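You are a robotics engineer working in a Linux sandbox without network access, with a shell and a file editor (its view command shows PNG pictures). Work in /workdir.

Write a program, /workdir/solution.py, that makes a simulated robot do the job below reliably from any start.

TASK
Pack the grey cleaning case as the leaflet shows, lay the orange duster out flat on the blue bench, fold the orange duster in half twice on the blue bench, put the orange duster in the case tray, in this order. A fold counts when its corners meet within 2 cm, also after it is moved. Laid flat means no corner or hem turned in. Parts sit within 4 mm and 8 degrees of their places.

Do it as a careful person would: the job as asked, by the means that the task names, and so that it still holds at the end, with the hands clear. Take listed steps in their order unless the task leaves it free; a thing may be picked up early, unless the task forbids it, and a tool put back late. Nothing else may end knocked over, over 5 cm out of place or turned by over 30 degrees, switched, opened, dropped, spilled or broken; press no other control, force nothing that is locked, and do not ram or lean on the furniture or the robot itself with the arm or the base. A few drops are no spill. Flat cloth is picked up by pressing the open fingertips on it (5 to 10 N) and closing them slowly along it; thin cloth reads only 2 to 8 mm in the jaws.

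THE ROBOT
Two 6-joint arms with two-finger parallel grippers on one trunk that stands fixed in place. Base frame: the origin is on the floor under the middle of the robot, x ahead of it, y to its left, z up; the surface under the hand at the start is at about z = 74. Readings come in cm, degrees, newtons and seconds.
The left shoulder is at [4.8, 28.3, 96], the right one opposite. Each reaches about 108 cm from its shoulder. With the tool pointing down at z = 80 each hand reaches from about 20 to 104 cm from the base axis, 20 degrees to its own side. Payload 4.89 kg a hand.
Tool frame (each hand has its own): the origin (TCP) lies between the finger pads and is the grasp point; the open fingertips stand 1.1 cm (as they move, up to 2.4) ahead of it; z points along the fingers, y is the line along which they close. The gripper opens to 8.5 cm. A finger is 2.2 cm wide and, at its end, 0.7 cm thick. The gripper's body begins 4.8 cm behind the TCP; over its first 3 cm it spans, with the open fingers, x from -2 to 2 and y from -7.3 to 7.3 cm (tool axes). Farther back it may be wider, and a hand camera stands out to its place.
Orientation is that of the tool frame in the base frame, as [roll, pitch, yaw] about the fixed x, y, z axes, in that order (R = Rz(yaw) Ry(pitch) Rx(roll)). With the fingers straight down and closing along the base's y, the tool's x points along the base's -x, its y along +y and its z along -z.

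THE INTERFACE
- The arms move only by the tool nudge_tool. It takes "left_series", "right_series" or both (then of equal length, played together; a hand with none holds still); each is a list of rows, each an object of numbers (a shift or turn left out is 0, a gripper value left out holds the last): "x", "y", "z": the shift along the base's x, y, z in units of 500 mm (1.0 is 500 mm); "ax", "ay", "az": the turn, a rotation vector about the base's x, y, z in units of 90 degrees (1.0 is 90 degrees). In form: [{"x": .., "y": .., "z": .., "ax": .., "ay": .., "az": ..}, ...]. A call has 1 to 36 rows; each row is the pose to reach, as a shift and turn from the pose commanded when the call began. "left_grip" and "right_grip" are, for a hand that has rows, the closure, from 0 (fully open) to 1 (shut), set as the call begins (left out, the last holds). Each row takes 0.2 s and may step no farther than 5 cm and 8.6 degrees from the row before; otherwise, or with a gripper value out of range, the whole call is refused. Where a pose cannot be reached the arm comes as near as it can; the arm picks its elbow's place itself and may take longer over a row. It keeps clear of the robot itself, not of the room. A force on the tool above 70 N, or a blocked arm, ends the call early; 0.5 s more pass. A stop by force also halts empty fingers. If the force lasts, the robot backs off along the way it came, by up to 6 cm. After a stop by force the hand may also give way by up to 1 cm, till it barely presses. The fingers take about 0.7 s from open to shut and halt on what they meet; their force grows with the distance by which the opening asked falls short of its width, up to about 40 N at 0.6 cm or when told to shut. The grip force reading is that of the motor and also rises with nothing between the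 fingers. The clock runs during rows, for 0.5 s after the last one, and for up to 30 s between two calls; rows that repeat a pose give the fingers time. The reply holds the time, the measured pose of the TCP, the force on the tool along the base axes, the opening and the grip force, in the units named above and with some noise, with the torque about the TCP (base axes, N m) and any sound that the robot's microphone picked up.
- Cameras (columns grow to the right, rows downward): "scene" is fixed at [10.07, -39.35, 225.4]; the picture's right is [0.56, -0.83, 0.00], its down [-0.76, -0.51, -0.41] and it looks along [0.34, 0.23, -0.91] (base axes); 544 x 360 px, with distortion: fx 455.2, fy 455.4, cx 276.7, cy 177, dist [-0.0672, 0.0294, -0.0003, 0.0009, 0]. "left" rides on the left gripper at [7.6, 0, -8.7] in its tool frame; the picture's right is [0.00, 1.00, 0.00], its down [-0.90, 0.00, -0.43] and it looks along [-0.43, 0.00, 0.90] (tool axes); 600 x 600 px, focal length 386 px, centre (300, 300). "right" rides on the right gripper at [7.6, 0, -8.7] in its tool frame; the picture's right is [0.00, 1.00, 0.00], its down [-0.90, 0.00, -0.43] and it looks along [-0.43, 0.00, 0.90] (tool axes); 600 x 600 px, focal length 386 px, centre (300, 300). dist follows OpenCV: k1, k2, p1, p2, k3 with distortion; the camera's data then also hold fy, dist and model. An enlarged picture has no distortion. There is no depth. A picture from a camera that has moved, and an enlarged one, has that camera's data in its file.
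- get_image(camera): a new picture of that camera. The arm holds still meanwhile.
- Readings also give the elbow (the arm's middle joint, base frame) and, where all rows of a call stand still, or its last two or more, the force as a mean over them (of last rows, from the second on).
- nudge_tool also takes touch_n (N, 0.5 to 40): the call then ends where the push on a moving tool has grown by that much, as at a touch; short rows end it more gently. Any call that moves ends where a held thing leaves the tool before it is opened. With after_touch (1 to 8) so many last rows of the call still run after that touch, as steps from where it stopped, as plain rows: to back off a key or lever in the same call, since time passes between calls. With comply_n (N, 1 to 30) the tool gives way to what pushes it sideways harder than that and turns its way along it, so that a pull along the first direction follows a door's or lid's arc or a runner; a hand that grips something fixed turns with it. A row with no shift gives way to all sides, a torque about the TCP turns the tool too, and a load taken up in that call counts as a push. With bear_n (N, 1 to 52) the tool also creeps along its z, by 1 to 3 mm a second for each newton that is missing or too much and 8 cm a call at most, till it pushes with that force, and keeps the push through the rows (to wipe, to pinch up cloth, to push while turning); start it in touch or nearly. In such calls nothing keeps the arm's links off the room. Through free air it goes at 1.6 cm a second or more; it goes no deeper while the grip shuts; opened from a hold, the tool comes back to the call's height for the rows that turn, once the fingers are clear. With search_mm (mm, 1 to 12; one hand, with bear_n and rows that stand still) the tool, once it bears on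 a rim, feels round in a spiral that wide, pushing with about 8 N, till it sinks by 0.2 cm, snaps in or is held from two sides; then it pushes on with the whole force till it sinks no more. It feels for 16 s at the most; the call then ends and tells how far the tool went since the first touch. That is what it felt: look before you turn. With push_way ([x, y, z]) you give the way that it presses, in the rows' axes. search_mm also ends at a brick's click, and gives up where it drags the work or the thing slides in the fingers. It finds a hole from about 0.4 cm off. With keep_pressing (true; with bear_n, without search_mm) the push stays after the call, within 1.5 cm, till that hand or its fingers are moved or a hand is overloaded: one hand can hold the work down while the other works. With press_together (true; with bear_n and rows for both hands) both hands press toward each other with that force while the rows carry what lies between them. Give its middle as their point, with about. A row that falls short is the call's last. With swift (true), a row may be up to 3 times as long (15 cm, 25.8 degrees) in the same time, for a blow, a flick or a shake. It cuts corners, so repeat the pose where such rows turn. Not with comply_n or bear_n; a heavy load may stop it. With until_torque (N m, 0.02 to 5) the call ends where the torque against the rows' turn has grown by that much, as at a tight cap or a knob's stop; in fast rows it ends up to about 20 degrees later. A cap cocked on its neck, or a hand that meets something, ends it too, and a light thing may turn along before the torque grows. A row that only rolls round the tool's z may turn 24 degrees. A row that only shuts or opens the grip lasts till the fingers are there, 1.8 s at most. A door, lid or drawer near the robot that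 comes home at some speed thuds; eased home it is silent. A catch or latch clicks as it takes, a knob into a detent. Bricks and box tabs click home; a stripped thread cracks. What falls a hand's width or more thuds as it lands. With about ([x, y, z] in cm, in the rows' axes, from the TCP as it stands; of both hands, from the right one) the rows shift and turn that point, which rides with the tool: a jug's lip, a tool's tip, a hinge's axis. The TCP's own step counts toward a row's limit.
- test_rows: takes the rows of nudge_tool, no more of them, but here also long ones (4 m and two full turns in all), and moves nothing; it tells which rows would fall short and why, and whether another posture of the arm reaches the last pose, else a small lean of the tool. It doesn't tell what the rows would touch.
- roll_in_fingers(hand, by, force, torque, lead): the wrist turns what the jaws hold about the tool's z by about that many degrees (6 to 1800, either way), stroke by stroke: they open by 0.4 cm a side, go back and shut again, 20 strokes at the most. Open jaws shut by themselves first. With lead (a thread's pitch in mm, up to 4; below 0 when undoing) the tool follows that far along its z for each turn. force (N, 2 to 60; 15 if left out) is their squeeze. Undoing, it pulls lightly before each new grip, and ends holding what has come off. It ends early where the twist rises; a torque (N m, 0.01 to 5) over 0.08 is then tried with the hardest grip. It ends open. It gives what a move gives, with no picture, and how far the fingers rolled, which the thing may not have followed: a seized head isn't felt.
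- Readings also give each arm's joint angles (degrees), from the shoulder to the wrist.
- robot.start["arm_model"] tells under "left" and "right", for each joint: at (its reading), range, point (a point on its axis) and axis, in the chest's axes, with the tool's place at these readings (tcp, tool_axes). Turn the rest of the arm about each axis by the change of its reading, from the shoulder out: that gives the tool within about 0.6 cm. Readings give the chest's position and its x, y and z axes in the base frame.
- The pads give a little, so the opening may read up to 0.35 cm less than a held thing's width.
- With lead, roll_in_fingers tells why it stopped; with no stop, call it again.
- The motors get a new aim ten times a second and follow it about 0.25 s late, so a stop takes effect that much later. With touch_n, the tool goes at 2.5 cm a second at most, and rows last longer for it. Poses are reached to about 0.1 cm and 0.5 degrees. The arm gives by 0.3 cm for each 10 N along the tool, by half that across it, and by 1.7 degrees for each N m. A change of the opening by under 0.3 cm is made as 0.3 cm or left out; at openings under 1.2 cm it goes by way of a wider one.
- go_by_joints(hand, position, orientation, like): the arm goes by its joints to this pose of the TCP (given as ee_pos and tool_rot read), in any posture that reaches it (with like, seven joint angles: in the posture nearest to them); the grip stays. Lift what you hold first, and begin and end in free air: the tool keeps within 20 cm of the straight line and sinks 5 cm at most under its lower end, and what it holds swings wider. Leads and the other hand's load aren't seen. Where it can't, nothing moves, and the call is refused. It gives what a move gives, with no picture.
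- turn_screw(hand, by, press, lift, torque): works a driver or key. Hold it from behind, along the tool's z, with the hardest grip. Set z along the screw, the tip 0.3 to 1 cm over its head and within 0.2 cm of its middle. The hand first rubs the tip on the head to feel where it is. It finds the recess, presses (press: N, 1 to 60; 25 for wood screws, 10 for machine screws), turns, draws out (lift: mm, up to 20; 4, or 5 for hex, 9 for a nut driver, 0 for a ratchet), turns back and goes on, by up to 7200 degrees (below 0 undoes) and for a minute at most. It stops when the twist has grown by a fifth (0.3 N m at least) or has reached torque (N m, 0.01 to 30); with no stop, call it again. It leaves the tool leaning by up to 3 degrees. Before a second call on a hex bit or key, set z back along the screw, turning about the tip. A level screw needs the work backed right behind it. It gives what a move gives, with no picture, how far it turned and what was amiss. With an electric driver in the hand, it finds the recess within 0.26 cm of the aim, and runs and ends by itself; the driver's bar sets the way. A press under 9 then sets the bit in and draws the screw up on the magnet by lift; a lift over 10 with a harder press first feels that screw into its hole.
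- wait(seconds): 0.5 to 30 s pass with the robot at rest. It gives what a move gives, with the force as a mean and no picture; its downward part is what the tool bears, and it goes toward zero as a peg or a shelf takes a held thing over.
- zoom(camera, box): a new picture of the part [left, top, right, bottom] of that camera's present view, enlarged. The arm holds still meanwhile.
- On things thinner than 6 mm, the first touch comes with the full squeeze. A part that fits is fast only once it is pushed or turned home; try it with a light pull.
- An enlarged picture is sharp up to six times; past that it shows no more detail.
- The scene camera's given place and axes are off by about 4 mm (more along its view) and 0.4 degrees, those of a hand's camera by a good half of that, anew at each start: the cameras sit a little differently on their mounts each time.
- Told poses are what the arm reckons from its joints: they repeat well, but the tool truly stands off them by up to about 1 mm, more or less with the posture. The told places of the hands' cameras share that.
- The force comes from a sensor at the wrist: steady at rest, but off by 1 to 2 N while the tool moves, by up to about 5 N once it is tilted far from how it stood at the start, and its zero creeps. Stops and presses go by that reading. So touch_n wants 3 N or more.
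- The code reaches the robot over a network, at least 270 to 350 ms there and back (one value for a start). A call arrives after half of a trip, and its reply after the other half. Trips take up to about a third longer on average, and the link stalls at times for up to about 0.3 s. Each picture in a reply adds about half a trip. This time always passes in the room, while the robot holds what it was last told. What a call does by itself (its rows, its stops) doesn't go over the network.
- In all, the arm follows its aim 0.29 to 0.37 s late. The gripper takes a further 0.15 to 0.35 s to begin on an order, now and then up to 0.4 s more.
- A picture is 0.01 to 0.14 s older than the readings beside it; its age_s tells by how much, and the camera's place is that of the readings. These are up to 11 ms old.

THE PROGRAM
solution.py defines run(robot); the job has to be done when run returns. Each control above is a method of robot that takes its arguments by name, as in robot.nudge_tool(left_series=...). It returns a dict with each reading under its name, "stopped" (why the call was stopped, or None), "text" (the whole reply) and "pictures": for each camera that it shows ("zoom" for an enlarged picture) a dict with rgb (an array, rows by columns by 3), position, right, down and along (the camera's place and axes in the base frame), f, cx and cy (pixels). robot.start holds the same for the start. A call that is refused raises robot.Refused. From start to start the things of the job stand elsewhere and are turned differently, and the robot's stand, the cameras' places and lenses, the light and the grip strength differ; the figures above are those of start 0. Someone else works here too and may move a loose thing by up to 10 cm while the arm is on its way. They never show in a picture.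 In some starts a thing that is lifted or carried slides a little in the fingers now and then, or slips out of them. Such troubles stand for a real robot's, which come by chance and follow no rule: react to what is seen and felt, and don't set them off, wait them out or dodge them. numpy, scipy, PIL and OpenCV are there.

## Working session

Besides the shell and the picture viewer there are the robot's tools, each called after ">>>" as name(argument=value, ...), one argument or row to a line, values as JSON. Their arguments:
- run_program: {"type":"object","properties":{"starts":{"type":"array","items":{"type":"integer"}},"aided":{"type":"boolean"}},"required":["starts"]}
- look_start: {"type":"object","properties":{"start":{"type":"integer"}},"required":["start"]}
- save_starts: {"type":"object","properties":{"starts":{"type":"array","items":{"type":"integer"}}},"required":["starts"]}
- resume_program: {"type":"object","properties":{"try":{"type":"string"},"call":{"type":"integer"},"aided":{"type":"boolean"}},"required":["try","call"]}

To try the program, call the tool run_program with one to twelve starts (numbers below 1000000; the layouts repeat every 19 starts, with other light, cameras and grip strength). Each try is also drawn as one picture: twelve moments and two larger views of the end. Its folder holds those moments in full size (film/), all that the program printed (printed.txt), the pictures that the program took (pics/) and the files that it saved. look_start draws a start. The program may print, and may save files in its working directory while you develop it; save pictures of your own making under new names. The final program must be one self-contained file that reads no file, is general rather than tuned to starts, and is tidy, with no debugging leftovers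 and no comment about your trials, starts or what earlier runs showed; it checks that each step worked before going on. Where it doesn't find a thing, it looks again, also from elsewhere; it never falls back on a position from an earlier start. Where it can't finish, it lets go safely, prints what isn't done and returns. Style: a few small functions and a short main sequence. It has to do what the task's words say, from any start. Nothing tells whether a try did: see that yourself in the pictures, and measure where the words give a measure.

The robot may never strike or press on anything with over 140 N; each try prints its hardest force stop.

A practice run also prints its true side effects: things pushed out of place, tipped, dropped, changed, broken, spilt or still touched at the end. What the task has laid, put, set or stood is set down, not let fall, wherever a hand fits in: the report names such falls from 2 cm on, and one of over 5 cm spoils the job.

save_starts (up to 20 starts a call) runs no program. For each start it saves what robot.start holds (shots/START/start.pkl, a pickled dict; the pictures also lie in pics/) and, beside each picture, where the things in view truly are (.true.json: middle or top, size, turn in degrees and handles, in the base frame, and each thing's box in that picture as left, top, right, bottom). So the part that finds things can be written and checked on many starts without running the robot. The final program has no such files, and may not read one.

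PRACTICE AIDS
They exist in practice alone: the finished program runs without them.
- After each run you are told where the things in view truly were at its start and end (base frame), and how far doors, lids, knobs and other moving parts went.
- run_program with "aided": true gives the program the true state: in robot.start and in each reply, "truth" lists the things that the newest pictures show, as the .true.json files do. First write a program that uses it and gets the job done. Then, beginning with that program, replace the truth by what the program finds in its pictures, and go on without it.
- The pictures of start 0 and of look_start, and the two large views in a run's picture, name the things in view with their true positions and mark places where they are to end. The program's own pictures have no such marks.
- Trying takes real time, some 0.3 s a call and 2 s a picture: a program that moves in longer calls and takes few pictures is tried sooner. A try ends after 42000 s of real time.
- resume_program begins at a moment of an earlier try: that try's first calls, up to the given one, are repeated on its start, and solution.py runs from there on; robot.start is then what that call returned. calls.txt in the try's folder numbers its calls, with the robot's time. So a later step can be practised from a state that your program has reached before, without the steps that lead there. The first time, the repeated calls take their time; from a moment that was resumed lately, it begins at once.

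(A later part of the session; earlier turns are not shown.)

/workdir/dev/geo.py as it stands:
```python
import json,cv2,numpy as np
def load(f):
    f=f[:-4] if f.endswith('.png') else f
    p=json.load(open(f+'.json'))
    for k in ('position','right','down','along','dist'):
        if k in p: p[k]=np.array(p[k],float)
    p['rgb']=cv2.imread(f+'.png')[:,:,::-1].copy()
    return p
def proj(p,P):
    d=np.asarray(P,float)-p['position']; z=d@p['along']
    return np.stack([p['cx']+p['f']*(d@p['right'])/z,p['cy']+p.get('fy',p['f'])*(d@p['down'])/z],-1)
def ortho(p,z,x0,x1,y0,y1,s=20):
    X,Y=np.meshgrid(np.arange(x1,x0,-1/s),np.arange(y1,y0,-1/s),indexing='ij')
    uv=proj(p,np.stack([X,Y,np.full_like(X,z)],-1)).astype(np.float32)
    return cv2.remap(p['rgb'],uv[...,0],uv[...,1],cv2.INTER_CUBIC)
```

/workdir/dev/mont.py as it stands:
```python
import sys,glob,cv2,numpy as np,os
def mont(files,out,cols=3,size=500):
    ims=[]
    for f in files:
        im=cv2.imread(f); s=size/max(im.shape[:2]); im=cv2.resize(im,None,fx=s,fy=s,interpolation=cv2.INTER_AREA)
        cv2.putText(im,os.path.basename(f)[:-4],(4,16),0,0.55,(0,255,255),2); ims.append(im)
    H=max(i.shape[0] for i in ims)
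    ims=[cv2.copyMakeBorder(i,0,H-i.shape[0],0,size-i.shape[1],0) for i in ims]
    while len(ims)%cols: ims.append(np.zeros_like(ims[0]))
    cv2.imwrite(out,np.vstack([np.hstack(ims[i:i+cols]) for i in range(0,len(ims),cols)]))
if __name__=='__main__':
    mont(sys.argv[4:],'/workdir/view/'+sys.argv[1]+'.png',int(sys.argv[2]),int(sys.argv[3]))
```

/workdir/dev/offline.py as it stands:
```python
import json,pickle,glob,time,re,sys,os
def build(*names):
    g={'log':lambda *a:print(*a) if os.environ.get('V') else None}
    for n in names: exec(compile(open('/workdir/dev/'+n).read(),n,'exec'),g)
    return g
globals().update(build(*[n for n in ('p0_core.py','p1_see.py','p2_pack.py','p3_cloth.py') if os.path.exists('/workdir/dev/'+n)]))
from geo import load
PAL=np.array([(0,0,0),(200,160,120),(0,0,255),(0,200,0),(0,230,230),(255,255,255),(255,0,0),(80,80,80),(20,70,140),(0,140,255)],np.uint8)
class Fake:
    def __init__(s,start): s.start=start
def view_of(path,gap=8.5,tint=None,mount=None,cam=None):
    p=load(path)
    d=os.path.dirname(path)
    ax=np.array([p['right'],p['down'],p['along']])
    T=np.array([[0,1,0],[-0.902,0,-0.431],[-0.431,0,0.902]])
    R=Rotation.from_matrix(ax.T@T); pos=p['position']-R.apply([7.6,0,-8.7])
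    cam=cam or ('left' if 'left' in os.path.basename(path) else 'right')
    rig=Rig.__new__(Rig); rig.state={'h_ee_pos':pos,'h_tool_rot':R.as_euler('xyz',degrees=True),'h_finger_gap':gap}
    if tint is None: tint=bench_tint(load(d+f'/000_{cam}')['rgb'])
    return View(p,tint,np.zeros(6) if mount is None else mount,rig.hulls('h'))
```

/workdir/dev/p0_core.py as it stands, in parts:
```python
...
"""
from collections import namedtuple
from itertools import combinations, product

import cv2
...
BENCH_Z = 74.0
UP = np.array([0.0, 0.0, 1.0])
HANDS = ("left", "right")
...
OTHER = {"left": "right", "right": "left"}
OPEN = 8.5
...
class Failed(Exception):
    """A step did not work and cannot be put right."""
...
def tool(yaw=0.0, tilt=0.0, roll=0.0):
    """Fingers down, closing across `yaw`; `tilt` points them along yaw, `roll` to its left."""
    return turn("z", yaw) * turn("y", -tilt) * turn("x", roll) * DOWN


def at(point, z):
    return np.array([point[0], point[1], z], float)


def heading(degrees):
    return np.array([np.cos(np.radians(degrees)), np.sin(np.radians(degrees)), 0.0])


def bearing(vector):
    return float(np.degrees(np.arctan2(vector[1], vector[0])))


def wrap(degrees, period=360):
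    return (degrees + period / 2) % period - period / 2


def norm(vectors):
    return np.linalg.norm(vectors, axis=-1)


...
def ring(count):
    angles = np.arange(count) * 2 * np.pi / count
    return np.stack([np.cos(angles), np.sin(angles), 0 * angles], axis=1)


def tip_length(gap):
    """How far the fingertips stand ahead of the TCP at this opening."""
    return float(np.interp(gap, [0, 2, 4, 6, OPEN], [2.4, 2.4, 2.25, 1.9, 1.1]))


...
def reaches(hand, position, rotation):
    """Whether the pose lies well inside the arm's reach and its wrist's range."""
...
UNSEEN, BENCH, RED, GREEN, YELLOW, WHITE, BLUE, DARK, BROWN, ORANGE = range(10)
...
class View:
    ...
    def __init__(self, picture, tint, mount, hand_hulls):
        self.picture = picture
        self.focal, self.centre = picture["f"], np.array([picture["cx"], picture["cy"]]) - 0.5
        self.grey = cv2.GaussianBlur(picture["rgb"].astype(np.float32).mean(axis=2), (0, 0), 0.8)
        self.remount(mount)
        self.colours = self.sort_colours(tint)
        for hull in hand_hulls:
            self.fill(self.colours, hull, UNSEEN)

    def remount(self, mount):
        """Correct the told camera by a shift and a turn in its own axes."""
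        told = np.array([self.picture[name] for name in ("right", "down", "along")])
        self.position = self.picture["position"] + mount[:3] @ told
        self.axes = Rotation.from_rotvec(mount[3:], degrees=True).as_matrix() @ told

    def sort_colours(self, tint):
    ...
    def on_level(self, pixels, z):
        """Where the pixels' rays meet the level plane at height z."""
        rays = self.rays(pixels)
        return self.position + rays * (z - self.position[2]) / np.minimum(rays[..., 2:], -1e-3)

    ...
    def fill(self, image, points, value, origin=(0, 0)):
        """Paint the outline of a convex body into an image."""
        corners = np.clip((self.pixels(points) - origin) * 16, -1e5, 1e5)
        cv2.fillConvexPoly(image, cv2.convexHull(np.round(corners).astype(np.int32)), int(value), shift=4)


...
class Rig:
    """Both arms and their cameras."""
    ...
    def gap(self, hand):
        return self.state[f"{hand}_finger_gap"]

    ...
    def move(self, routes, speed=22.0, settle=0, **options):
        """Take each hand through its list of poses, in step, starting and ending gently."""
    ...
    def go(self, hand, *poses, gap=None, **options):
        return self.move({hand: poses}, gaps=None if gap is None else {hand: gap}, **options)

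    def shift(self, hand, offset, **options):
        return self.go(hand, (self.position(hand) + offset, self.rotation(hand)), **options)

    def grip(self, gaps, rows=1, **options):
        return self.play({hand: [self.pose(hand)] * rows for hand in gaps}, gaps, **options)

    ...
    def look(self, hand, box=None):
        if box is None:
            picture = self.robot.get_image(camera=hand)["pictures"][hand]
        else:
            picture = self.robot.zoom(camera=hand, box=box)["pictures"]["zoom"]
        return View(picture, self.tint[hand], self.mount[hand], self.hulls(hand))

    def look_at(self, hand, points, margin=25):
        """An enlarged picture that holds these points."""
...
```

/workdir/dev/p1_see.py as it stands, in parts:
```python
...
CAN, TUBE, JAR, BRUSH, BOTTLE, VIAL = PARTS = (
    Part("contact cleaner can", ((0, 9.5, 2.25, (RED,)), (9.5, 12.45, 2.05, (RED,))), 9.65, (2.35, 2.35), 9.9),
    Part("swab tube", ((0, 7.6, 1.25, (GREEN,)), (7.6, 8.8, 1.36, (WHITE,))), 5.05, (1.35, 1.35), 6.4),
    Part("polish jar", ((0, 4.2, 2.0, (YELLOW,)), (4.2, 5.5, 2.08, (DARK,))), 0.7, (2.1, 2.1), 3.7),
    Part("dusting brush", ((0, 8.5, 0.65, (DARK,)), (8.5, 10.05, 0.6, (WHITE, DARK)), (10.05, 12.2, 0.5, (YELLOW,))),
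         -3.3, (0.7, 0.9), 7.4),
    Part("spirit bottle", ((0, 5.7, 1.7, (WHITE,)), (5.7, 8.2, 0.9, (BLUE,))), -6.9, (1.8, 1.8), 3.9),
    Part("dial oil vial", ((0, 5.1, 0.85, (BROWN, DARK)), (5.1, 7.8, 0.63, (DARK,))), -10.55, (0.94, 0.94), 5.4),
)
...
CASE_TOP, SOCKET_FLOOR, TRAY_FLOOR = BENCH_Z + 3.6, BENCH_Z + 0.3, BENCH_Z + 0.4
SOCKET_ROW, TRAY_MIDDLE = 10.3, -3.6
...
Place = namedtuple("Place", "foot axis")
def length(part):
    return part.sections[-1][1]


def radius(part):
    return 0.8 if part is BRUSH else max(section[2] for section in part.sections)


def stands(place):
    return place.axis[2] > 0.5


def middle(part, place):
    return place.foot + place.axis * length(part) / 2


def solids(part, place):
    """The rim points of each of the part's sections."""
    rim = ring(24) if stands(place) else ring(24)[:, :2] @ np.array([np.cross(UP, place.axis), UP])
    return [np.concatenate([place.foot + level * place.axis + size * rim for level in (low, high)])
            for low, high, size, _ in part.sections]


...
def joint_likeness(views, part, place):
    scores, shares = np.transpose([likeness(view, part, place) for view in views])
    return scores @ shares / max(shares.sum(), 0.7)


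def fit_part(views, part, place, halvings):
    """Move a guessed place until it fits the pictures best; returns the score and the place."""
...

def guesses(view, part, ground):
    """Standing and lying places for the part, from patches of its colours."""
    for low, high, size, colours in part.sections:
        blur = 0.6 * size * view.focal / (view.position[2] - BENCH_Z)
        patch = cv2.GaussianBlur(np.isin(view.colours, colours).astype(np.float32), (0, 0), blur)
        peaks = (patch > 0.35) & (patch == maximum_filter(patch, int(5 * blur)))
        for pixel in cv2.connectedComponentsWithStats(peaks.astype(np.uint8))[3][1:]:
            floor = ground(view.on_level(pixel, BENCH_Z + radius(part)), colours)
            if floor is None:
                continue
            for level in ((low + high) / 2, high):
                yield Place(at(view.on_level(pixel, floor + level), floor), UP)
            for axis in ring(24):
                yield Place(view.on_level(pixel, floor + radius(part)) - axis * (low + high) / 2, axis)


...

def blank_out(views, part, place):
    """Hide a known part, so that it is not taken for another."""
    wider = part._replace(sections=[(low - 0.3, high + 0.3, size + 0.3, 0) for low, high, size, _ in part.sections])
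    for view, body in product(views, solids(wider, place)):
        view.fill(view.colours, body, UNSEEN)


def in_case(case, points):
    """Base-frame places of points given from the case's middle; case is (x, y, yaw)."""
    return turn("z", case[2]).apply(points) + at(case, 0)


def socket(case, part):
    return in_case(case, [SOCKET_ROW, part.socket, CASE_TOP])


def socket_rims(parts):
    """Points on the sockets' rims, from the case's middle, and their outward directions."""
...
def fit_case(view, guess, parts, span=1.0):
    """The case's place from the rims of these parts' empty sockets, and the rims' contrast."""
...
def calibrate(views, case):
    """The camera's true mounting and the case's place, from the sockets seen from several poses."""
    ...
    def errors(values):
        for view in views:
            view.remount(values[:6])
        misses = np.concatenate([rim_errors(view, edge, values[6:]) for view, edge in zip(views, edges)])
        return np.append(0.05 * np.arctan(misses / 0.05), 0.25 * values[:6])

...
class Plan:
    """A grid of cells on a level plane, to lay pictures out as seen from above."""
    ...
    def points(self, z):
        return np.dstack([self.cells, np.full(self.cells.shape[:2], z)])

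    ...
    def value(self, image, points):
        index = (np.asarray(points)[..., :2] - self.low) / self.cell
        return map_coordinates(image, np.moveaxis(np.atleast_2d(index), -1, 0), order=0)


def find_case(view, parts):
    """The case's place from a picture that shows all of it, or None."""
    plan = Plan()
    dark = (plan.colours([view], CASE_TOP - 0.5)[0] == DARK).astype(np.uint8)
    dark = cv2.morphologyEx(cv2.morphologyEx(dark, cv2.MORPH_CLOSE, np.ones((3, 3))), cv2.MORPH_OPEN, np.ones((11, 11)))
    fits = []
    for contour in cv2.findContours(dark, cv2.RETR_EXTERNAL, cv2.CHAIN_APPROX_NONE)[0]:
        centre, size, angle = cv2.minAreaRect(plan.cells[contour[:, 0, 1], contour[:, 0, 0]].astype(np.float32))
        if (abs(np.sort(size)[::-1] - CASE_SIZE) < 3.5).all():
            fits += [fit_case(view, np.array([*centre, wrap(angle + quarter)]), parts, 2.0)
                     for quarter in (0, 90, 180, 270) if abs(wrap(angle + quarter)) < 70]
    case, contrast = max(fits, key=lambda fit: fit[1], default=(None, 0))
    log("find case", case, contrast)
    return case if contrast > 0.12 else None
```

```bash
cd /workdir && P=runs/004_start11/pics; python3 dev/mont.py a 4 400 $P/009_left.png $P/010_right.png $P/015_right.png $P/017_right.png $P/026_zoom.png $P/036_left.png $P/037_zoom.png $P/044_zoom.png; cat /tmp/t1.py; cat runs/003_start3/printed.txt | head -60
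```

```text
import sys; sys.path.insert(0,'/workdir/dev')
from offline import *
for i in range(19):
    vs=[view_of(f'/workdir/shots/{i}/pics/000_{c}') for c in HANDS]
    T={}
    for f in glob.glob(f'/workdir/shots/{i}/pics/*.true.json'):
        for t in json.load(open(f))['things']: T[t['name']]=t
    b=T['blue bench']['top']
    ground=lambda p,c: 74.0 if b[0]-35<p[0]<b[0]+20 and b[1]-15<p[1]<b[1]+62 and not (p[0]>b[0]-4 and p[1]<b[1]+3) else None
    out=[];t0=time.time()
    for part in PARTS:
        tr=Place(at(T[part.name]['centre'],74),UP)
        vis=max(likeness(v,part,tr)[1] for v in vs)
        pl=find_part(vs,part,ground)
        out.append(f"{part.name.split()[-1]} v{vis:.1f} "+(f"s{joint_likeness(vs,part,pl):.2f} e{norm((middle(part,pl)-T[part.name]['centre'])[:2]):.1f}{'' if stands(pl) else 'L'}" if pl else '-'))
        if pl: blank_out(vs,part,pl)
    print(i,' | '.join(out),round(time.time()-t0,1))
os.environ['V']='1'
for run,true in (('004_start11',(63.3,-44)),('004_start3',(58.3,-34))):
    fs=sorted(glob.glob(f'/workdir/runs/{run}/pics/*right.png'))[1:7]
    vs=[view_of(f) for f in fs]
    case=find_case(vs[0],PARTS)
    m,case=calibrate(vs[1:],case)
    for v in vs[1:]: print('  ',fit_case(v,case,PARTS), fit_case(v,case,PARTS[5:]))
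   cloth [[65.3, 21.3, 74.1], [71.4, 15.5, 74.1], [63.8, 23.5, 74.7], [72.0, 34.8, 74.1]] top 80.5 open 0.23 [69.6, 23.5, 76.1]
[4.3 real 3.7] left [71.59 23.55 94.94] [180.0, 0.0, -180.0] F[-0.5, 0.7, -0.1] gap 8.52 gf 0.1 right [ 55.   -24.99  99.99] [-180.0, 60.1, -90.2] F[1.4, 0.7, -0.5] gap 8.52 gf 0.1  
look left real 0.9
look left real 1.0
[7.0 real 1.4] left [71.59 23.56 94.96] [180.0, 0.0, -180.0] F[-0.7, 0.9, -0.4] gap 5.04 gf 0.1  
[9.2 real 2.9] left [69.65 23.44 82.01] [180.0, 0.0, -180.0] F[0.4, 0.5, 0.3] gap 5.04 gf 0.0  
[12.6 real 17.6] left [69.6  23.48 76.9 ] [-179.9, 0.0, -180.0] F[0.7, 0.0, 2.3] gap 5.04 gf 0.0 stopped in row 2 (left hand): the force on the tool changed by as much as was asked; the commanded pose now lies on the row's line, as far along as the tool got ['stopped in row 2 (left hand)']
look left real 3.6
[18.4 real 53.5] left [69.63 23.45 77.16] [179.9, 0.4, 180.0] F[0.8, 1.5, 4.8] gap 0.39 gf 30.6  
look left real 4.3
   cloth [[65.1, 22.3, 74.1], [71.3, 15.4, 74.1], [62.9, 23.6, 74.1], [71.9, 34.7, 74.1]] top 78.2 open 0.21 [69.8, 24.1, 75.2]
[21.3 real 20.9] left [69.52 23.56 94.75] [179.9, 0.2, 180.0] F[0.0, 0.4, -0.3] gap 0.36 gf 31.0  
look scene real 3.1
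   cloth [[70.1, 23.8, 76.7], [74.2, 20.5, 80.6], [62.4, 22.9, 91.5], [69.0, 23.7, 74.1]] top 95.9 open 0.14 [70.0, 23.7, 86.6]
[24.7 real 20.1] left [ 69.6   23.46 120.03] [179.9, 0.1, 180.0] F[-0.2, 0.3, -0.7] gap 0.36 gf 30.9  
look scene real 2.9
   cloth [[69.9, 24.2, 101.9], [74.1, 20.5, 105.8], [62.5, 22.7, 116.7], [68.5, 24.2, 98.6]] top 121.1 open 0.13 [70.0, 23.6, 111.8]
[27.8 real 18.4] right [ 69.6  -11.49 103.04] [179.6, 64.9, -90.1] F[1.3, 0.9, -0.9] gap 8.52 gf 0.1  
look right real 3.4
   cloth [[69.9, 24.2, 101.9], [74.1, 20.6, 105.8], [62.5, 22.8, 116.7], [68.5, 24.3, 98.6]] top 121.1 open 0.14 [70.0, 23.7, 111.8]
look left real 3.8
[32.9 real 34.3] left [ 69.67  23.52 119.99] [180.0, -0.1, -90.1] F[-0.4, 0.3, -0.4] gap 0.33 gf 30.4  
look right real 4.1
   cloth [[69.3, 23.8, 101.7], [72.9, 27.7, 105.8], [70.3, 16.3, 116.6], [68.9, 22.2, 98.4]] top 121.2 open 0.13 [69.6, 23.9, 111.7]
[37.6 real 33.4] left [ 69.59  23.51 120.01] [-179.8, -0.2, -179.8] F[0.4, 0.9, 0.4] gap 0.33 gf 31.1  
look right real 3.4
   cloth [[69.4, 24.1, 101.3], [74.2, 20.7, 105.7], [62.5, 22.9, 116.7], [68.0, 24.2, 98.3]] top 121.3 open 0.12 [70.0, 23.6, 111.6]
```

View /workdir/view/a.png

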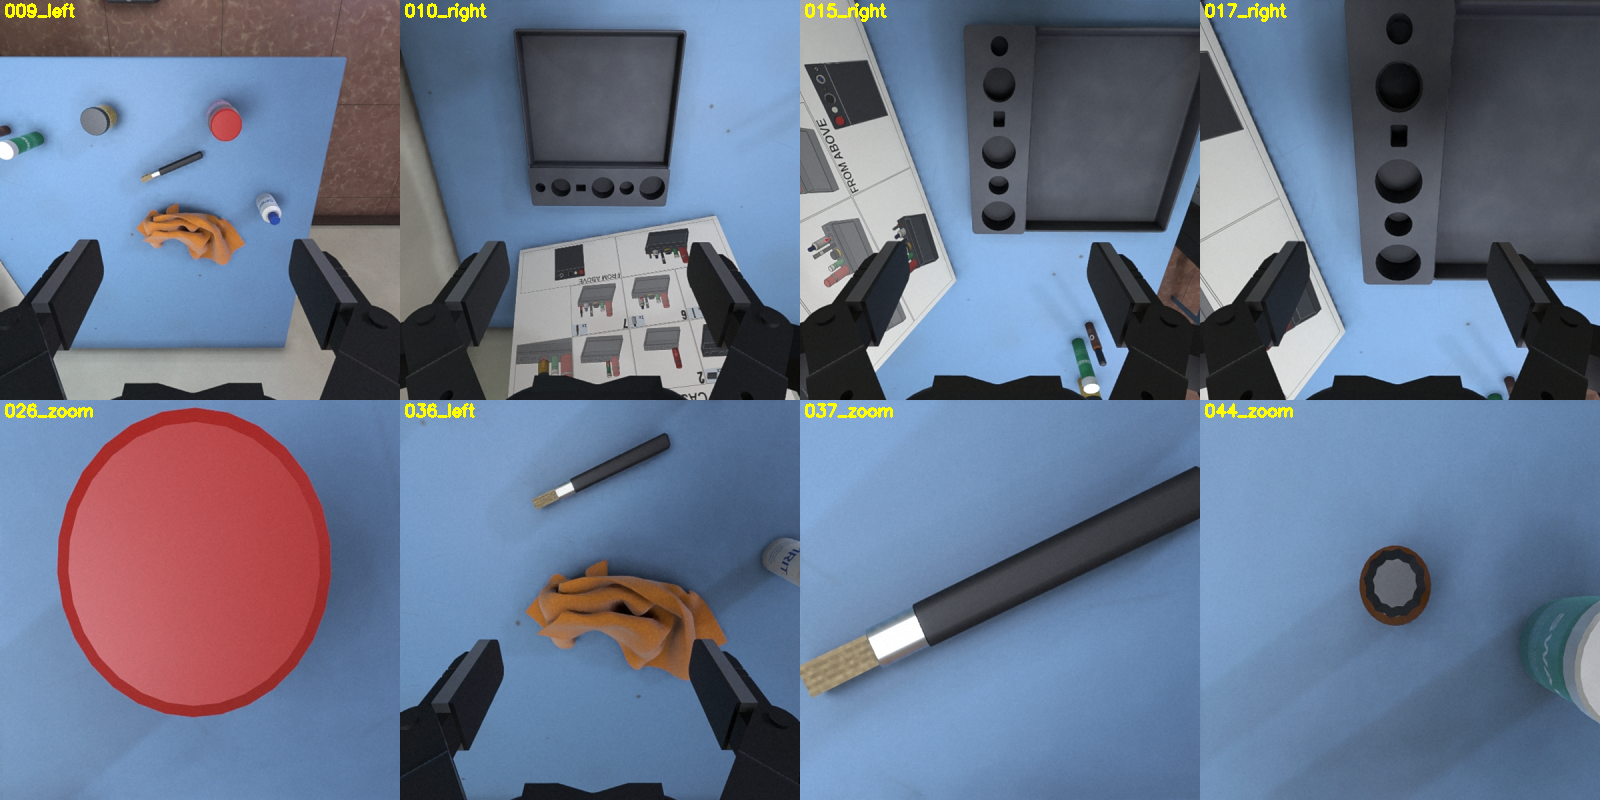

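```bash
cd /workdir && cat > /tmp/t2.py <<'E'
import sys; sys.path.insert(0,'/workdir/dev')
from offline import *
for i in range(19):
    T={}
    for f in glob.glob(f'/workdir/shots/{i}/pics/*.true.json'):
        for t in json.load(open(f))['things']: T[t['name']]=t
    b=T['dusting brush']; c=np.array(b['centre']); ax=heading(b['yaw']); lat=np.cross(UP,ax)
    case=np.array(T['grey cleaning case']['centre'])
    rel=lambda p:np.round([(np.array(p)-c)@ax,(np.array(p)-c)@lat],0).tolist()
    d=T['orange duster']
    print(i,'case',case[:2],'brush',c[:2],b['yaw'],'L',reaches('left',at(c,77),tool(b['yaw'])),'bottle',rel(T['spirit bottle']['centre']),'vial',rel(T['dial oil vial']['centre']),'duster',rel(d['centre']), ''.join('R' if reaches('right',at(T[p.name]['centre'],82),tool(90)) else '-' for p in PARTS))
E
python3 /tmp/t2.py
```

```text
0 case [ 53.3 -44. ] brush [48.4 22.5] -128.0 L True bottle [10.0, 2.0] vial [23.0, 20.0] duster [-6.0, 11.0] RRRRRR
1 case [ 53.3 -29. ] brush [50.6 35.9] -91.0 L True bottle [-4.0, -8.0] vial [18.0, -10.0] duster [4.0, 16.0] RRR-RR
2 case [ 53.3 -29. ] brush [47.6 27.3] -87.0 L True bottle [-14.0, 8.0] vial [11.0, -7.0] duster [-5.0, 20.0] R-RR-R
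3 case [ 58.3 -34. ] brush [56.8 24.8] -117.0 L True bottle [-11.0, -13.0] vial [10.0, -1.0] duster [-5.0, 12.0] RRRR-R
4 case [ 53.3 -29. ] brush [52.2 35.9] -76.0 L True bottle [-5.0, -7.0] vial [9.0, -0.0] duster [1.0, 14.0] -RR-RR
5 case [ 63.3 -29. ] brush [54.9 38.2] -110.0 L True bottle [24.0, 18.0] vial [9.0, 14.0] duster [-2.0, 18.0] -RR-RR
6 case [ 68.3 -34. ] brush [69.3 27.7] -85.0 L True bottle [7.0, -12.0] vial [25.0, -8.0] duster [-6.0, 11.0] -R--RR
7 case [ 58.3 -34. ] brush [54.9 20.3] -118.0 L True bottle [12.0, 6.0] vial [9.0, -5.0] duster [-13.0, 4.0] RR-RRRTraceback (most recent call last):
  File "/tmp/t2.py", line 8, in <module>
    case=np.array(T['grey cleaning case']['centre'])
                  ~^^^^^^^^^^^^^^^^^^^^^^
KeyError: 'grey cleaning case'
```

```bash
cd /workdir && python3 - <<'E'
import re
s=open('dev/p1_see.py').read()
a=s.index('def guesses'); b=s.index('def blank_out')
s=s[:a]+'''def guesses(view, part):
    """Standing and lying places for the part, from patches of its colours."""
    for low, high, size, colours in part.sections:
        blur = 0.6 * size * view.focal / (view.position[2] - BENCH_Z)
        patch = cv2.GaussianBlur(np.isin(view.colours, colours).astype(np.float32), (0, 0), blur)
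        peaks = (patch > 0.35) & (patch == maximum_filter(patch, int(5 * blur)))
        for pixel in cv2.connectedComponentsWithStats(peaks.astype(np.uint8))[3][1:]:
            for level in ((low + high) / 2, high) if part is not BRUSH else ():
                yield Place(at(view.on_level(pixel, BENCH_Z + level), BENCH_Z), UP)
            for axis in ring(24):
                yield Place(view.on_level(pixel, BENCH_Z + radius(part)) - axis * (low + high) / 2, axis)


def find_part(views, part, allowed):
    """The part's place in these pictures, or None; `allowed` tells where its middle may be."""
    ranked = sorted((place for view in views for place in guesses(view, part) if allowed(middle(part, place))),
                    key=lambda place: -joint_likeness(views, part, place))
    tried = [place for place in ranked if stands(place)][:4] + [place for place in ranked if not stands(place)][:4]
    fits = [fit_part(views, part, place, 3) for place in tried]
    score, place = max(fits, key=lambda fit: fit[0] + 0.05 * stands(fit[1]), default=(0, None))
    log(f"find {part.name} {score:.2f}", place and np.round([*middle(part, place), *place.axis], 1))
    return place if score > 0.4 else None


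'''+s[b:]
s=s.replace("(4.2, 5.5, 2.08, (DARK,))","(4.2, 5.5, 2.08, (DARK, WHITE))").replace("-10.55, (0.94, 0.94)","-10.6, (0.94, 0.94)")
s=s.replace('''        index = (np.asarray(points)[..., :2] - self.low) / self.cell
        return map_coordinates(image, np.moveaxis(np.atleast_2d(index), -1, 0), order=0)
''','''        index = np.clip(np.rint((np.asarray(points)[..., :2] - self.low) / self.cell), 0, np.array(image.shape) - 1)
        return image[tuple(np.moveaxis(index.astype(int), -1, 0))]

    def outline(self, points):
        """The cells inside the convex outline of these points."""
        index = np.rint((np.asarray(points)[:, :2] - self.low) / self.cell).astype(np.int32)
        return cv2.fillConvexPoly(np.zeros(self.cells.shape[:2], np.uint8), cv2.convexHull(index[:, ::-1].copy()), 1) > 0

    def opened(self, mask, size):
        """The mask without what is narrower than size."""
        return cv2.morphologyEx(mask.astype(np.uint8), cv2.MORPH_OPEN, np.ones((int(size / self.cell) | 1,) * 2)) > 0

    def distance(self, mask):
        """How far each cell is from the mask."""
        return distance_transform_edt(~mask) * self.cell if mask.any() else np.full(mask.shape, 99.0)


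def largest(mask):
    """The largest connected patch of the mask."""
    count, labels, stats, _ = cv2.connectedComponentsWithStats(mask.astype(np.uint8))
    return labels == 1 + np.argmax(stats[1:, cv2.CC_STAT_AREA]) if count > 1 else mask
''')
s=s.replace('''    dark = (plan.colours([view], CASE_TOP - 0.5)[0] == DARK).astype(np.uint8)
    dark = cv2.morphologyEx(cv2.morphologyEx(dark, cv2.MORPH_CLOSE, np.ones((3, 3))), cv2.MORPH_OPEN, np.ones((11, 11)))
''','''    dark = plan.opened(~plan.opened(plan.colours([view], CASE_TOP - 0.5)[0] != DARK, 1.5), 5).astype(np.uint8)
''')
s+='''

class Survey:
    """The bench top, the loose parts on it and the room around them, from pictures taken high up."""

    def __init__(self, views, parts):
        self.plan = plan = Plan()
        bare = (plan.colours(views, BENCH_Z) == BENCH).any(axis=0)
        self.top = plan.outline(plan.cells[largest(plan.opened(bare, 2.5))])
        self.inside = plan.distance(~self.top)
        self.taken = plan.opened((self.inside > 1) & ~bare, 1.5)
        allowed = (plan.distance(self.top) < 1.5) & ~plan.opened(self.taken, 7)
        self.places = {}
        for part in parts:
            place = find_part(views, part, lambda point: plan.value(allowed, point))
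            if place:
                self.places[part] = place
                blank_out(views, part, place)

    def footprint(self, part):
        return self.plan.outline(np.concatenate(solids(part, self.places[part])))

    def room(self, part):
        """How far each cell is from the things on the bench other than this part."""
        taken = self.taken & (self.plan.distance(self.footprint(part)) > 1.5)
        for other in self.places.keys() - {part}:
            taken |= self.footprint(other)
        return self.plan.distance(taken)
'''
open('dev/p1_see.py','w').write(s)
E
cat > dev/p2_pack.py <<'E'

# ---------------------------------------------------------------- packing

TRAVEL_Z = 91.0
LOOKOUT_Z = 116.0
YAW_RANGE = {"left": (-150, 110), "right": (-110, 150)}
SURVEY_SPOTS = (((0, 34), (0, -4)), ((10, 22), (12, -14)), ((-10, 46), (-8, 8)), ((24, 40), (22, 4)))


def inside_tool(rig, hand, place):
    """A place as seen from the tool."""
    position, rotation = rig.pose(hand)
    return Place(rotation.inv().apply(place.foot - position), rotation.inv().apply(place.axis))


def pose_for(held, foot, rotation):
    """The tool pose that brings the held part's foot there."""
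    return foot - rotation.apply(held.foot), rotation


def width(part):
    """The part's width where the fingers hold it."""
    return 1.2 if part is BRUSH else 2 * max(size for _, high, size, _ in part.sections if high > part.hold + 0.3)


def expect_held(rig, hand, part):
    if not width(part) - 0.55 < rig.gap(hand) < width(part) + 0.7 or rig.state[f"{hand}_gripper_force"] < 8:
        raise Failed(f"the {part.name} is not in the {hand} hand")


def carry(rig, hand, part, *poses, **options):
    if rig.go(hand, *poses, **options):
        log("carry stopped:", rig.state["stopped"])
        raise Failed(f"the {part.name} did not get where it was carried")
    expect_held(rig, hand, part)


def parked(hand, case):
    return (at([46, 50], LOOKOUT_Z) if hand == "left" else in_case(case, [-5, -3, LOOKOUT_Z])), tool()


def locate_case(rig, parts):
    """Look for the case from above with the right hand."""
    for spot in ((48, -36), (58, -30), (44, -44), (54, -20)):
        rig.go("right", (at(rig.position("right"), LOOKOUT_Z - 10), tool()), (at(spot, LOOKOUT_Z), tool()), settle=1)
        case = find_case(rig.look("right"), parts)
        if case is not None:
            return case
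    raise Failed("the case is not in sight")


def calibrate_on_case(rig, case):
    """Measure the right camera's mounting on the empty sockets; returns the case's refined place."""
    views = []
    for yaw, offset in ((-70, (0, -3, 20)), (0, (2, 0, 14)), (90, (0, 8, 22)), (90, (-6, 4, 12))):
        pose = in_case(case, np.add([SOCKET_ROW, 0, CASE_TOP], offset)), tool(case[2] + yaw)
        rig.go("right", pose, settle=1)
        views.append(rig.look_at("right", in_case(case, socket_rims(PARTS)[0])))
    rig.mount["right"], case = calibrate(views, case)
    return case


def survey(rig, case, parts, first):
    """Look over the bench with both hands, from more places until the first part is found."""
    views = []
    for spots in np.roll(SURVEY_SPOTS, -first, axis=0):
        rig.move({hand: [(at(rig.position(hand), max(rig.position(hand)[2], 102)), rig.rotation(hand)),
                         (at(spot + [case[0] - 8, case[1] + 36], LOOKOUT_Z), tool())]
                  for hand, spot in zip(HANDS, spots)}, gaps=dict.fromkeys(HANDS, OPEN), settle=1)
        views += [rig.look(hand) for hand in HANDS]
        for view in views:
            view.remount(view.mount)
        seen = Survey(views, parts)
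        if parts[0] in seen.places:
            return seen
    raise Failed(f"the {parts[0].name} is not in sight")


def grasp_pose(part, place, yaw, along):
    """The tool pose that takes the part from above; a lying one `along` from its foot."""
    if stands(place):
        return at(place.foot, BENCH_Z + part.hold + tip_length(width(part))), tool(yaw)
    tips = BENCH_Z + max(radius(part) - 1.2, 0.25)
    return (at(place.foot + along * place.axis, tips + tip_length(width(part))),
            tool(yaw + wrap(bearing(place.axis) - yaw, 180)))


def choose_grasp(seen, hand, part, options):
    """Of these (yaw, along), the first within reach that leaves the fingers room, or None."""
    room, ranked = seen.room(part), []
    for rank, (yaw, along) in enumerate(options):
        position, rotation = grasp_pose(part, seen.places[part], yaw, along)
        if YAW_RANGE[hand][0] < yaw < YAW_RANGE[hand][1] and reaches(hand, position, rotation):
            span = width(part) / 2 + np.array([1.5, 3.0, 4.5])
            fingers = position + np.outer(np.append(span, -span), rotation.apply([0, 1, 0]))
            ranked.append((min(seen.plan.value(room, fingers).min(), 3.0) - 0.02 * rank, yaw, along))
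    return max(ranked)[1:] if ranked else None


def free_spot(seen, part, case):
    """A clear spot near the case that both hands reach."""
    room = np.minimum(seen.room(part), seen.inside + 2)[::4, ::4].ravel()
    spots = seen.plan.points(BENCH_Z)[::4, ::4].reshape(-1, 3)
    merit = np.minimum(room, 10) - 0.1 * norm(spots - in_case(case, [0, 22, BENCH_Z]))
    for spot in spots[np.argsort(-merit)]:
        if all(reaches(hand, spot + 3 * UP, tool()) for hand in HANDS):
            return spot


def take(rig, hand, part, place, grasp, case):
    """Grip the part where it rests; returns its place in the tool."""
    position, rotation = grasp_pose(part, place, *grasp)
    rig.move({hand: [(at(position, TRAVEL_Z + 10), rotation), (at(position, TRAVEL_Z), rotation)],
              OTHER[hand]: [parked(OTHER[hand], case)] * 2}, gaps={hand: OPEN}, settle=1)
    view = rig.look_at(hand, np.concatenate(solids(part, place)), 40)
    score, place = fit_part([view], part, place, 6)
    log(f"close look {score:.2f}", np.round([*middle(part, place), bearing(place.axis)], 2))
    if score < 0.5:
        raise Failed(f"the {part.name} is no longer where it was")
    position, rotation = grasp_pose(part, place, *grasp)
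    top = BENCH_Z + (length(part) if stands(place) else 2 * radius(part))
    rig.go(hand, (at(position, top + 3.4), rotation), gap=2 * radius(part) + 1.8, settle=2)
    if rig.go(hand, (position, rotation), touch_n=4) and rig.position(hand)[2] > position[2] + 0.7:
        raise Failed(f"something is in the way at the {part.name}")
    rig.grip({hand: width(part) - 0.45}, rows=2)
    log("gripped", rig.gap(hand), rig.state[f"{hand}_gripper_force"], rig.position(hand) - position)
    expect_held(rig, hand, part)
    return inside_tool(rig, hand, place)


def transport(rig, hand, part, held, seen, foot, rotation):
    """Lift the part and carry its foot over this point, as low as the way allows."""
    start = rig.position(hand) + rig.rotation(hand).apply(held.foot)
    way = np.linspace(start, foot, 40)
    clear = seen.plan.value(seen.room(part), way).min() > (6 if stands(Place(*rig.rotation(hand).apply(held))) else 12)
    level = max(foot[2], BENCH_Z + (3 if clear else 11))
    carry(rig, hand, part, pose_for(held, at(start, level), rig.rotation(hand)),
          pose_for(held, at(foot, level), rotation), pose_for(held, foot, rotation))


def release(rig, hand, part):
    rig.grip({hand: 2 * radius(part) + 1.6}, rows=2)
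    rig.go(hand, (at(rig.position(hand), TRAVEL_Z + 2), rig.rotation(hand)))


def relay(rig, hand, part, seen, case):
    """Move the part to a clear spot; a lying part ends with its top toward the right."""
    place, spot = seen.places[part], free_spot(seen, part, case)
    if stands(place):
        options = [(yaw, 0) for yaw in sorted(range(-90, 91, 15), key=abs)]
    else:
        options = [(wrap(bearing(place.axis) + flip), length(part) * share)
                   for share in (0.45, 0.3, 0.6, 0.15) for flip in (0, 180)]
    grasp = choose_grasp(seen, hand, part, options)
    if grasp is None:
        raise Failed(f"the {part.name} is out of reach")
    held = take(rig, hand, part, place, grasp, case)
    rotation = tool(0 if stands(place) else 90 * np.sign(held.axis[0] * -1) * -1)
    foot = spot if stands(place) else spot + radius(part) * UP - rotation.apply(held.axis) * length(part) / 2
    transport(rig, hand, part, held, seen, foot + 2.0 * UP, rotation)
    rig.go(hand, pose_for(held, foot - 0.6 * UP, rotation), touch_n=3.5)
    release(rig, hand, part)


def hand_over(rig, part, held, seen, case):
    """Pass a part that the left hand took lying to the right hand, which takes it by its top."""
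    foot = free_spot(seen, part, case) + [0, 4, 11]
    transport(rig, "left", part, held, seen, foot, tool(-90))
    carry(rig, "left", part, pose_for(held, foot, tool(-90, 45)))
    position, rotation = rig.pose("left")
    place = Place(position + rotation.apply(held.foot), rotation.apply(held.axis))
    rotation = tool(90, 45)
    position = place.foot + place.axis * (part.hold + tip_length(width(part)))
    rig.go("right", (position + 18 * place.axis, rotation),
           (position + (length(part) - part.hold + 1) * place.axis, rotation), gap=2 * radius(part) + 2.4, settle=1)
    expect_held(rig, "left", part)
    if rig.go("right", (position, rotation), touch_n=5):
        raise Failed(f"the {part.name} sits askew in the left hand")
    rig.grip({"right": width(part) - 0.45}, rows=2)
    log("handed", rig.gap("right"), rig.state["right_force"], rig.state["left_force"])
    expect_held(rig, "right", part)
    held = inside_tool(rig, "right", place)
    rig.grip({"left": 2 * radius(part) + 2.4}, rows=2)
    rig.shift("left", rig.rotation("left").apply([0, 0, -12]))
    carry(rig, "right", part, pose_for(held, place.foot, tool(90)))
    rig.go("left", parked("left", case))
    return held


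def lower_into_socket(rig, part, held, case):
    """Lower the held part from above its socket; returns how far its foot stays above the floor."""
    rotation = tool(90 + case[2])
    above, seated = (pose_for(held, at(socket(case, part), z), rotation) for z in (CASE_TOP + 1.0, SOCKET_FLOOR))
    carry(rig, "right", part, above, speed=12, settle=2)
    rig.go("right", (seated[0] - 0.5 * UP, rotation), touch_n=4)
    log("lowered", np.round(rig.position("right") - seated[0], 2), rig.state["right_force"])
    if rig.position("right")[2] - seated[0][2] > 1.5:
        rig.grip(dict(right=width(part) - 0.45), rows=3, bear_n=8, search_mm=5)
        log("searched", np.round(rig.position("right") - seated[0], 2), rig.state["text"][:400])
    return rig.position("right")[2] - seated[0][2]


def insert(rig, part, held, seen, case):
    """Carry the part to the case, look at the sockets again and seat it; returns the case's place."""
    empty = PARTS[PARTS.index(part):]
    rotation = tool(90 + case[2])
    transport(rig, "right", part, held, seen, in_case(case, [SOCKET_ROW - 7, 20, CASE_TOP + 1.8]), rotation)
    beside = in_case(case, [SOCKET_ROW - 7, part.socket + 2.5, CASE_TOP + 1.8])
    carry(rig, "right", part, pose_for(held, beside, rotation), settle=1)
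    view = rig.look_at("right", in_case(case, socket_rims(empty[:3])[0]), 40)
    case, contrast = fit_case(view, case, empty[:3])
    log("case", np.round(case, 2), round(contrast, 2))
    carry(rig, "right", part, pose_for(held, in_case(case, [SOCKET_ROW - 6, part.socket, CASE_TOP + 1.8]), rotation))
    if lower_into_socket(rig, part, held, case) > 1.5:
        raise Failed(f"the {part.name} did not go into its socket")
    release(rig, "right", part)
    return case


def pack_part(rig, part, case, attempt):
    """One step toward packing the part; returns whether it is in, and the case's place."""
    seen = survey(rig, case, PARTS[PARTS.index(part):], attempt)
    place = seen.places[part]
    if stands(place):
        hand, options = "right", [(yaw, 0) for yaw in sorted(range(-45, 140, 15), key=lambda yaw: abs(yaw - 85))]
    else:
        hand, options = "left", [(bearing(place.axis), along) for along in (2.5, 1.5, 3.5) if along < part.hold - 2]
    grasp = choose_grasp(seen, hand, part, options)
    log("grasp", hand, grasp)
    if grasp is None:
        relay(rig, "left" if reaches("left", middle(part, place), tool()) else "right", part, seen, case)
        return False, case
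    held = take(rig, hand, part, place, grasp, case)
    if hand == "left":
        held = hand_over(rig, part, held, seen, case)
    return True, insert(rig, part, held, seen, case)


def pack(rig):
    case = calibrate_on_case(rig, locate_case(rig, PARTS))
    for part in PARTS:
        failures = 0
        for _ in range(8):
            try:
                done, case = pack_part(rig, part, case, failures)
            except Failed as failure:
                log("FAILED:", failure, rig.state["stopped"], rig.gap("left"), rig.gap("right"))
                done, failures = False, failures + 1
                rig.look("left"), rig.look("right")
            if done:
                break
        else:
            raise Failed(f"the {part.name} is not packed")
    return case
E
python3 - <<'E'
s=open('/workdir/dev/p0_core.py').read()
s=s.replace('''        self.remount(mount)
        self.colours = self.sort_colours(tint)
        for hull in hand_hulls:
            self.fill(self.colours, hull, UNSEEN)
''','''        self.remount(mount)
        self.colours = self.sort_colours(tint)
        for hull in hand_hulls:
            self.fill(self.colours, hull, UNSEEN)
''')
open('/workdir/dev/p0_core.py','w').write(s)
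s=open('/workdir/dev/p2_pack.py').read()
s=s.replace('''        for view in views:
            view.remount(view.mount)
        seen = Survey(views, parts)
''','''        seen = Survey(deepcopy(views), parts)
''')
s=s.replace("rotation = tool(0 if stands(place) else 90 * np.sign(held.axis[0] * -1) * -1)","rotation = tool(0 if stands(place) else 90 * np.sign(held.axis[0]))")
open('/workdir/dev/p2_pack.py','w').write(s)
s=open('/workdir/dev/p0_core.py').read()
s=s.replace("from collections import namedtuple\n","from collections import namedtuple\nfrom copy import deepcopy\n")
open('/workdir/dev/p0_core.py','w').write(s)
E
cat > dev/devlog.py <<'E'

# ---- development only
import time as _time, json as _json
_LOG = {"robot": None, "clock": 0, "truth": {}, "t0": _time.time(), "n": 0, "file": None}
def log(*a):
    if _LOG["file"] is None: _LOG["file"] = open("log.txt", "w")
    print(f"[{_LOG['clock']:.0f}s #{_LOG['n']} r{_time.time()-_LOG['t0']:.0f}]", *a, file=_LOG["file"], flush=True)
def truth(name): return _LOG["truth"].get(name)
class Spy:
    def __init__(s, robot):
        s._r = robot; s.start = robot.start; s.Refused = robot.Refused; s._note(robot.start)
    def _note(s, r):
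        _LOG["clock"] = r.get("clock", _LOG["clock"])
        for t in r.get("truth", []): _LOG["truth"][t["name"]] = t
        if r.get("truth"):
            with open("truth.jsonl", "a") as f: f.write(_json.dumps([_LOG["n"], r["truth"]]) + "\n")
        if r.get("stopped") and "as much as was asked" not in r["stopped"]: log("STOP", r["stopped"][:300])
        if "text" in r and _LOG["n"]:
            with open("texts.txt", "a") as f: f.write(f"#{_LOG['n']} " + r["text"] + "\n")
        return r
    def __getattr__(s, name):
        f = getattr(s._r, name)
        def call(**kw):
            _LOG["n"] += 1
            return s._note(f(**kw))
        return call
E
cat > dev/main_pack.py <<'E'

def run(robot):
    rig = Rig(Spy(robot))
    try:
        pack(rig)
        rig.go("right", (at(rig.position("right"), 110), tool()))
        print("packed", _LOG["clock"])
    except Failed as failure:
        print("not done:", failure)
E
cat > dev/mk.sh <<'E'
#!/bin/bash
cd /workdir/dev; cat p0_core.py p1_see.py p2_pack.py $( [ -f p3_cloth.py ] && echo p3_cloth.py ) devlog.py "$@" > ../solution.py; python3 -m py_compile ../solution.py && wc -l ../solution.py
E
chmod +x dev/mk.sh; dev/mk.sh main_pack.py; python3 - <<'E'
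import sys; sys.path.insert(0,'/workdir/dev')
from offline import *
print(tool(-90).inv().apply(heading(-90)), tool(90).inv().apply(heading(-90)))
E
```

```text
856 ../solution.py
[-1.00000000e+00 -1.60812265e-16  1.22464680e-16] [ 1.00000000e+00 -2.83276945e-16 -1.22464680e-16]
```

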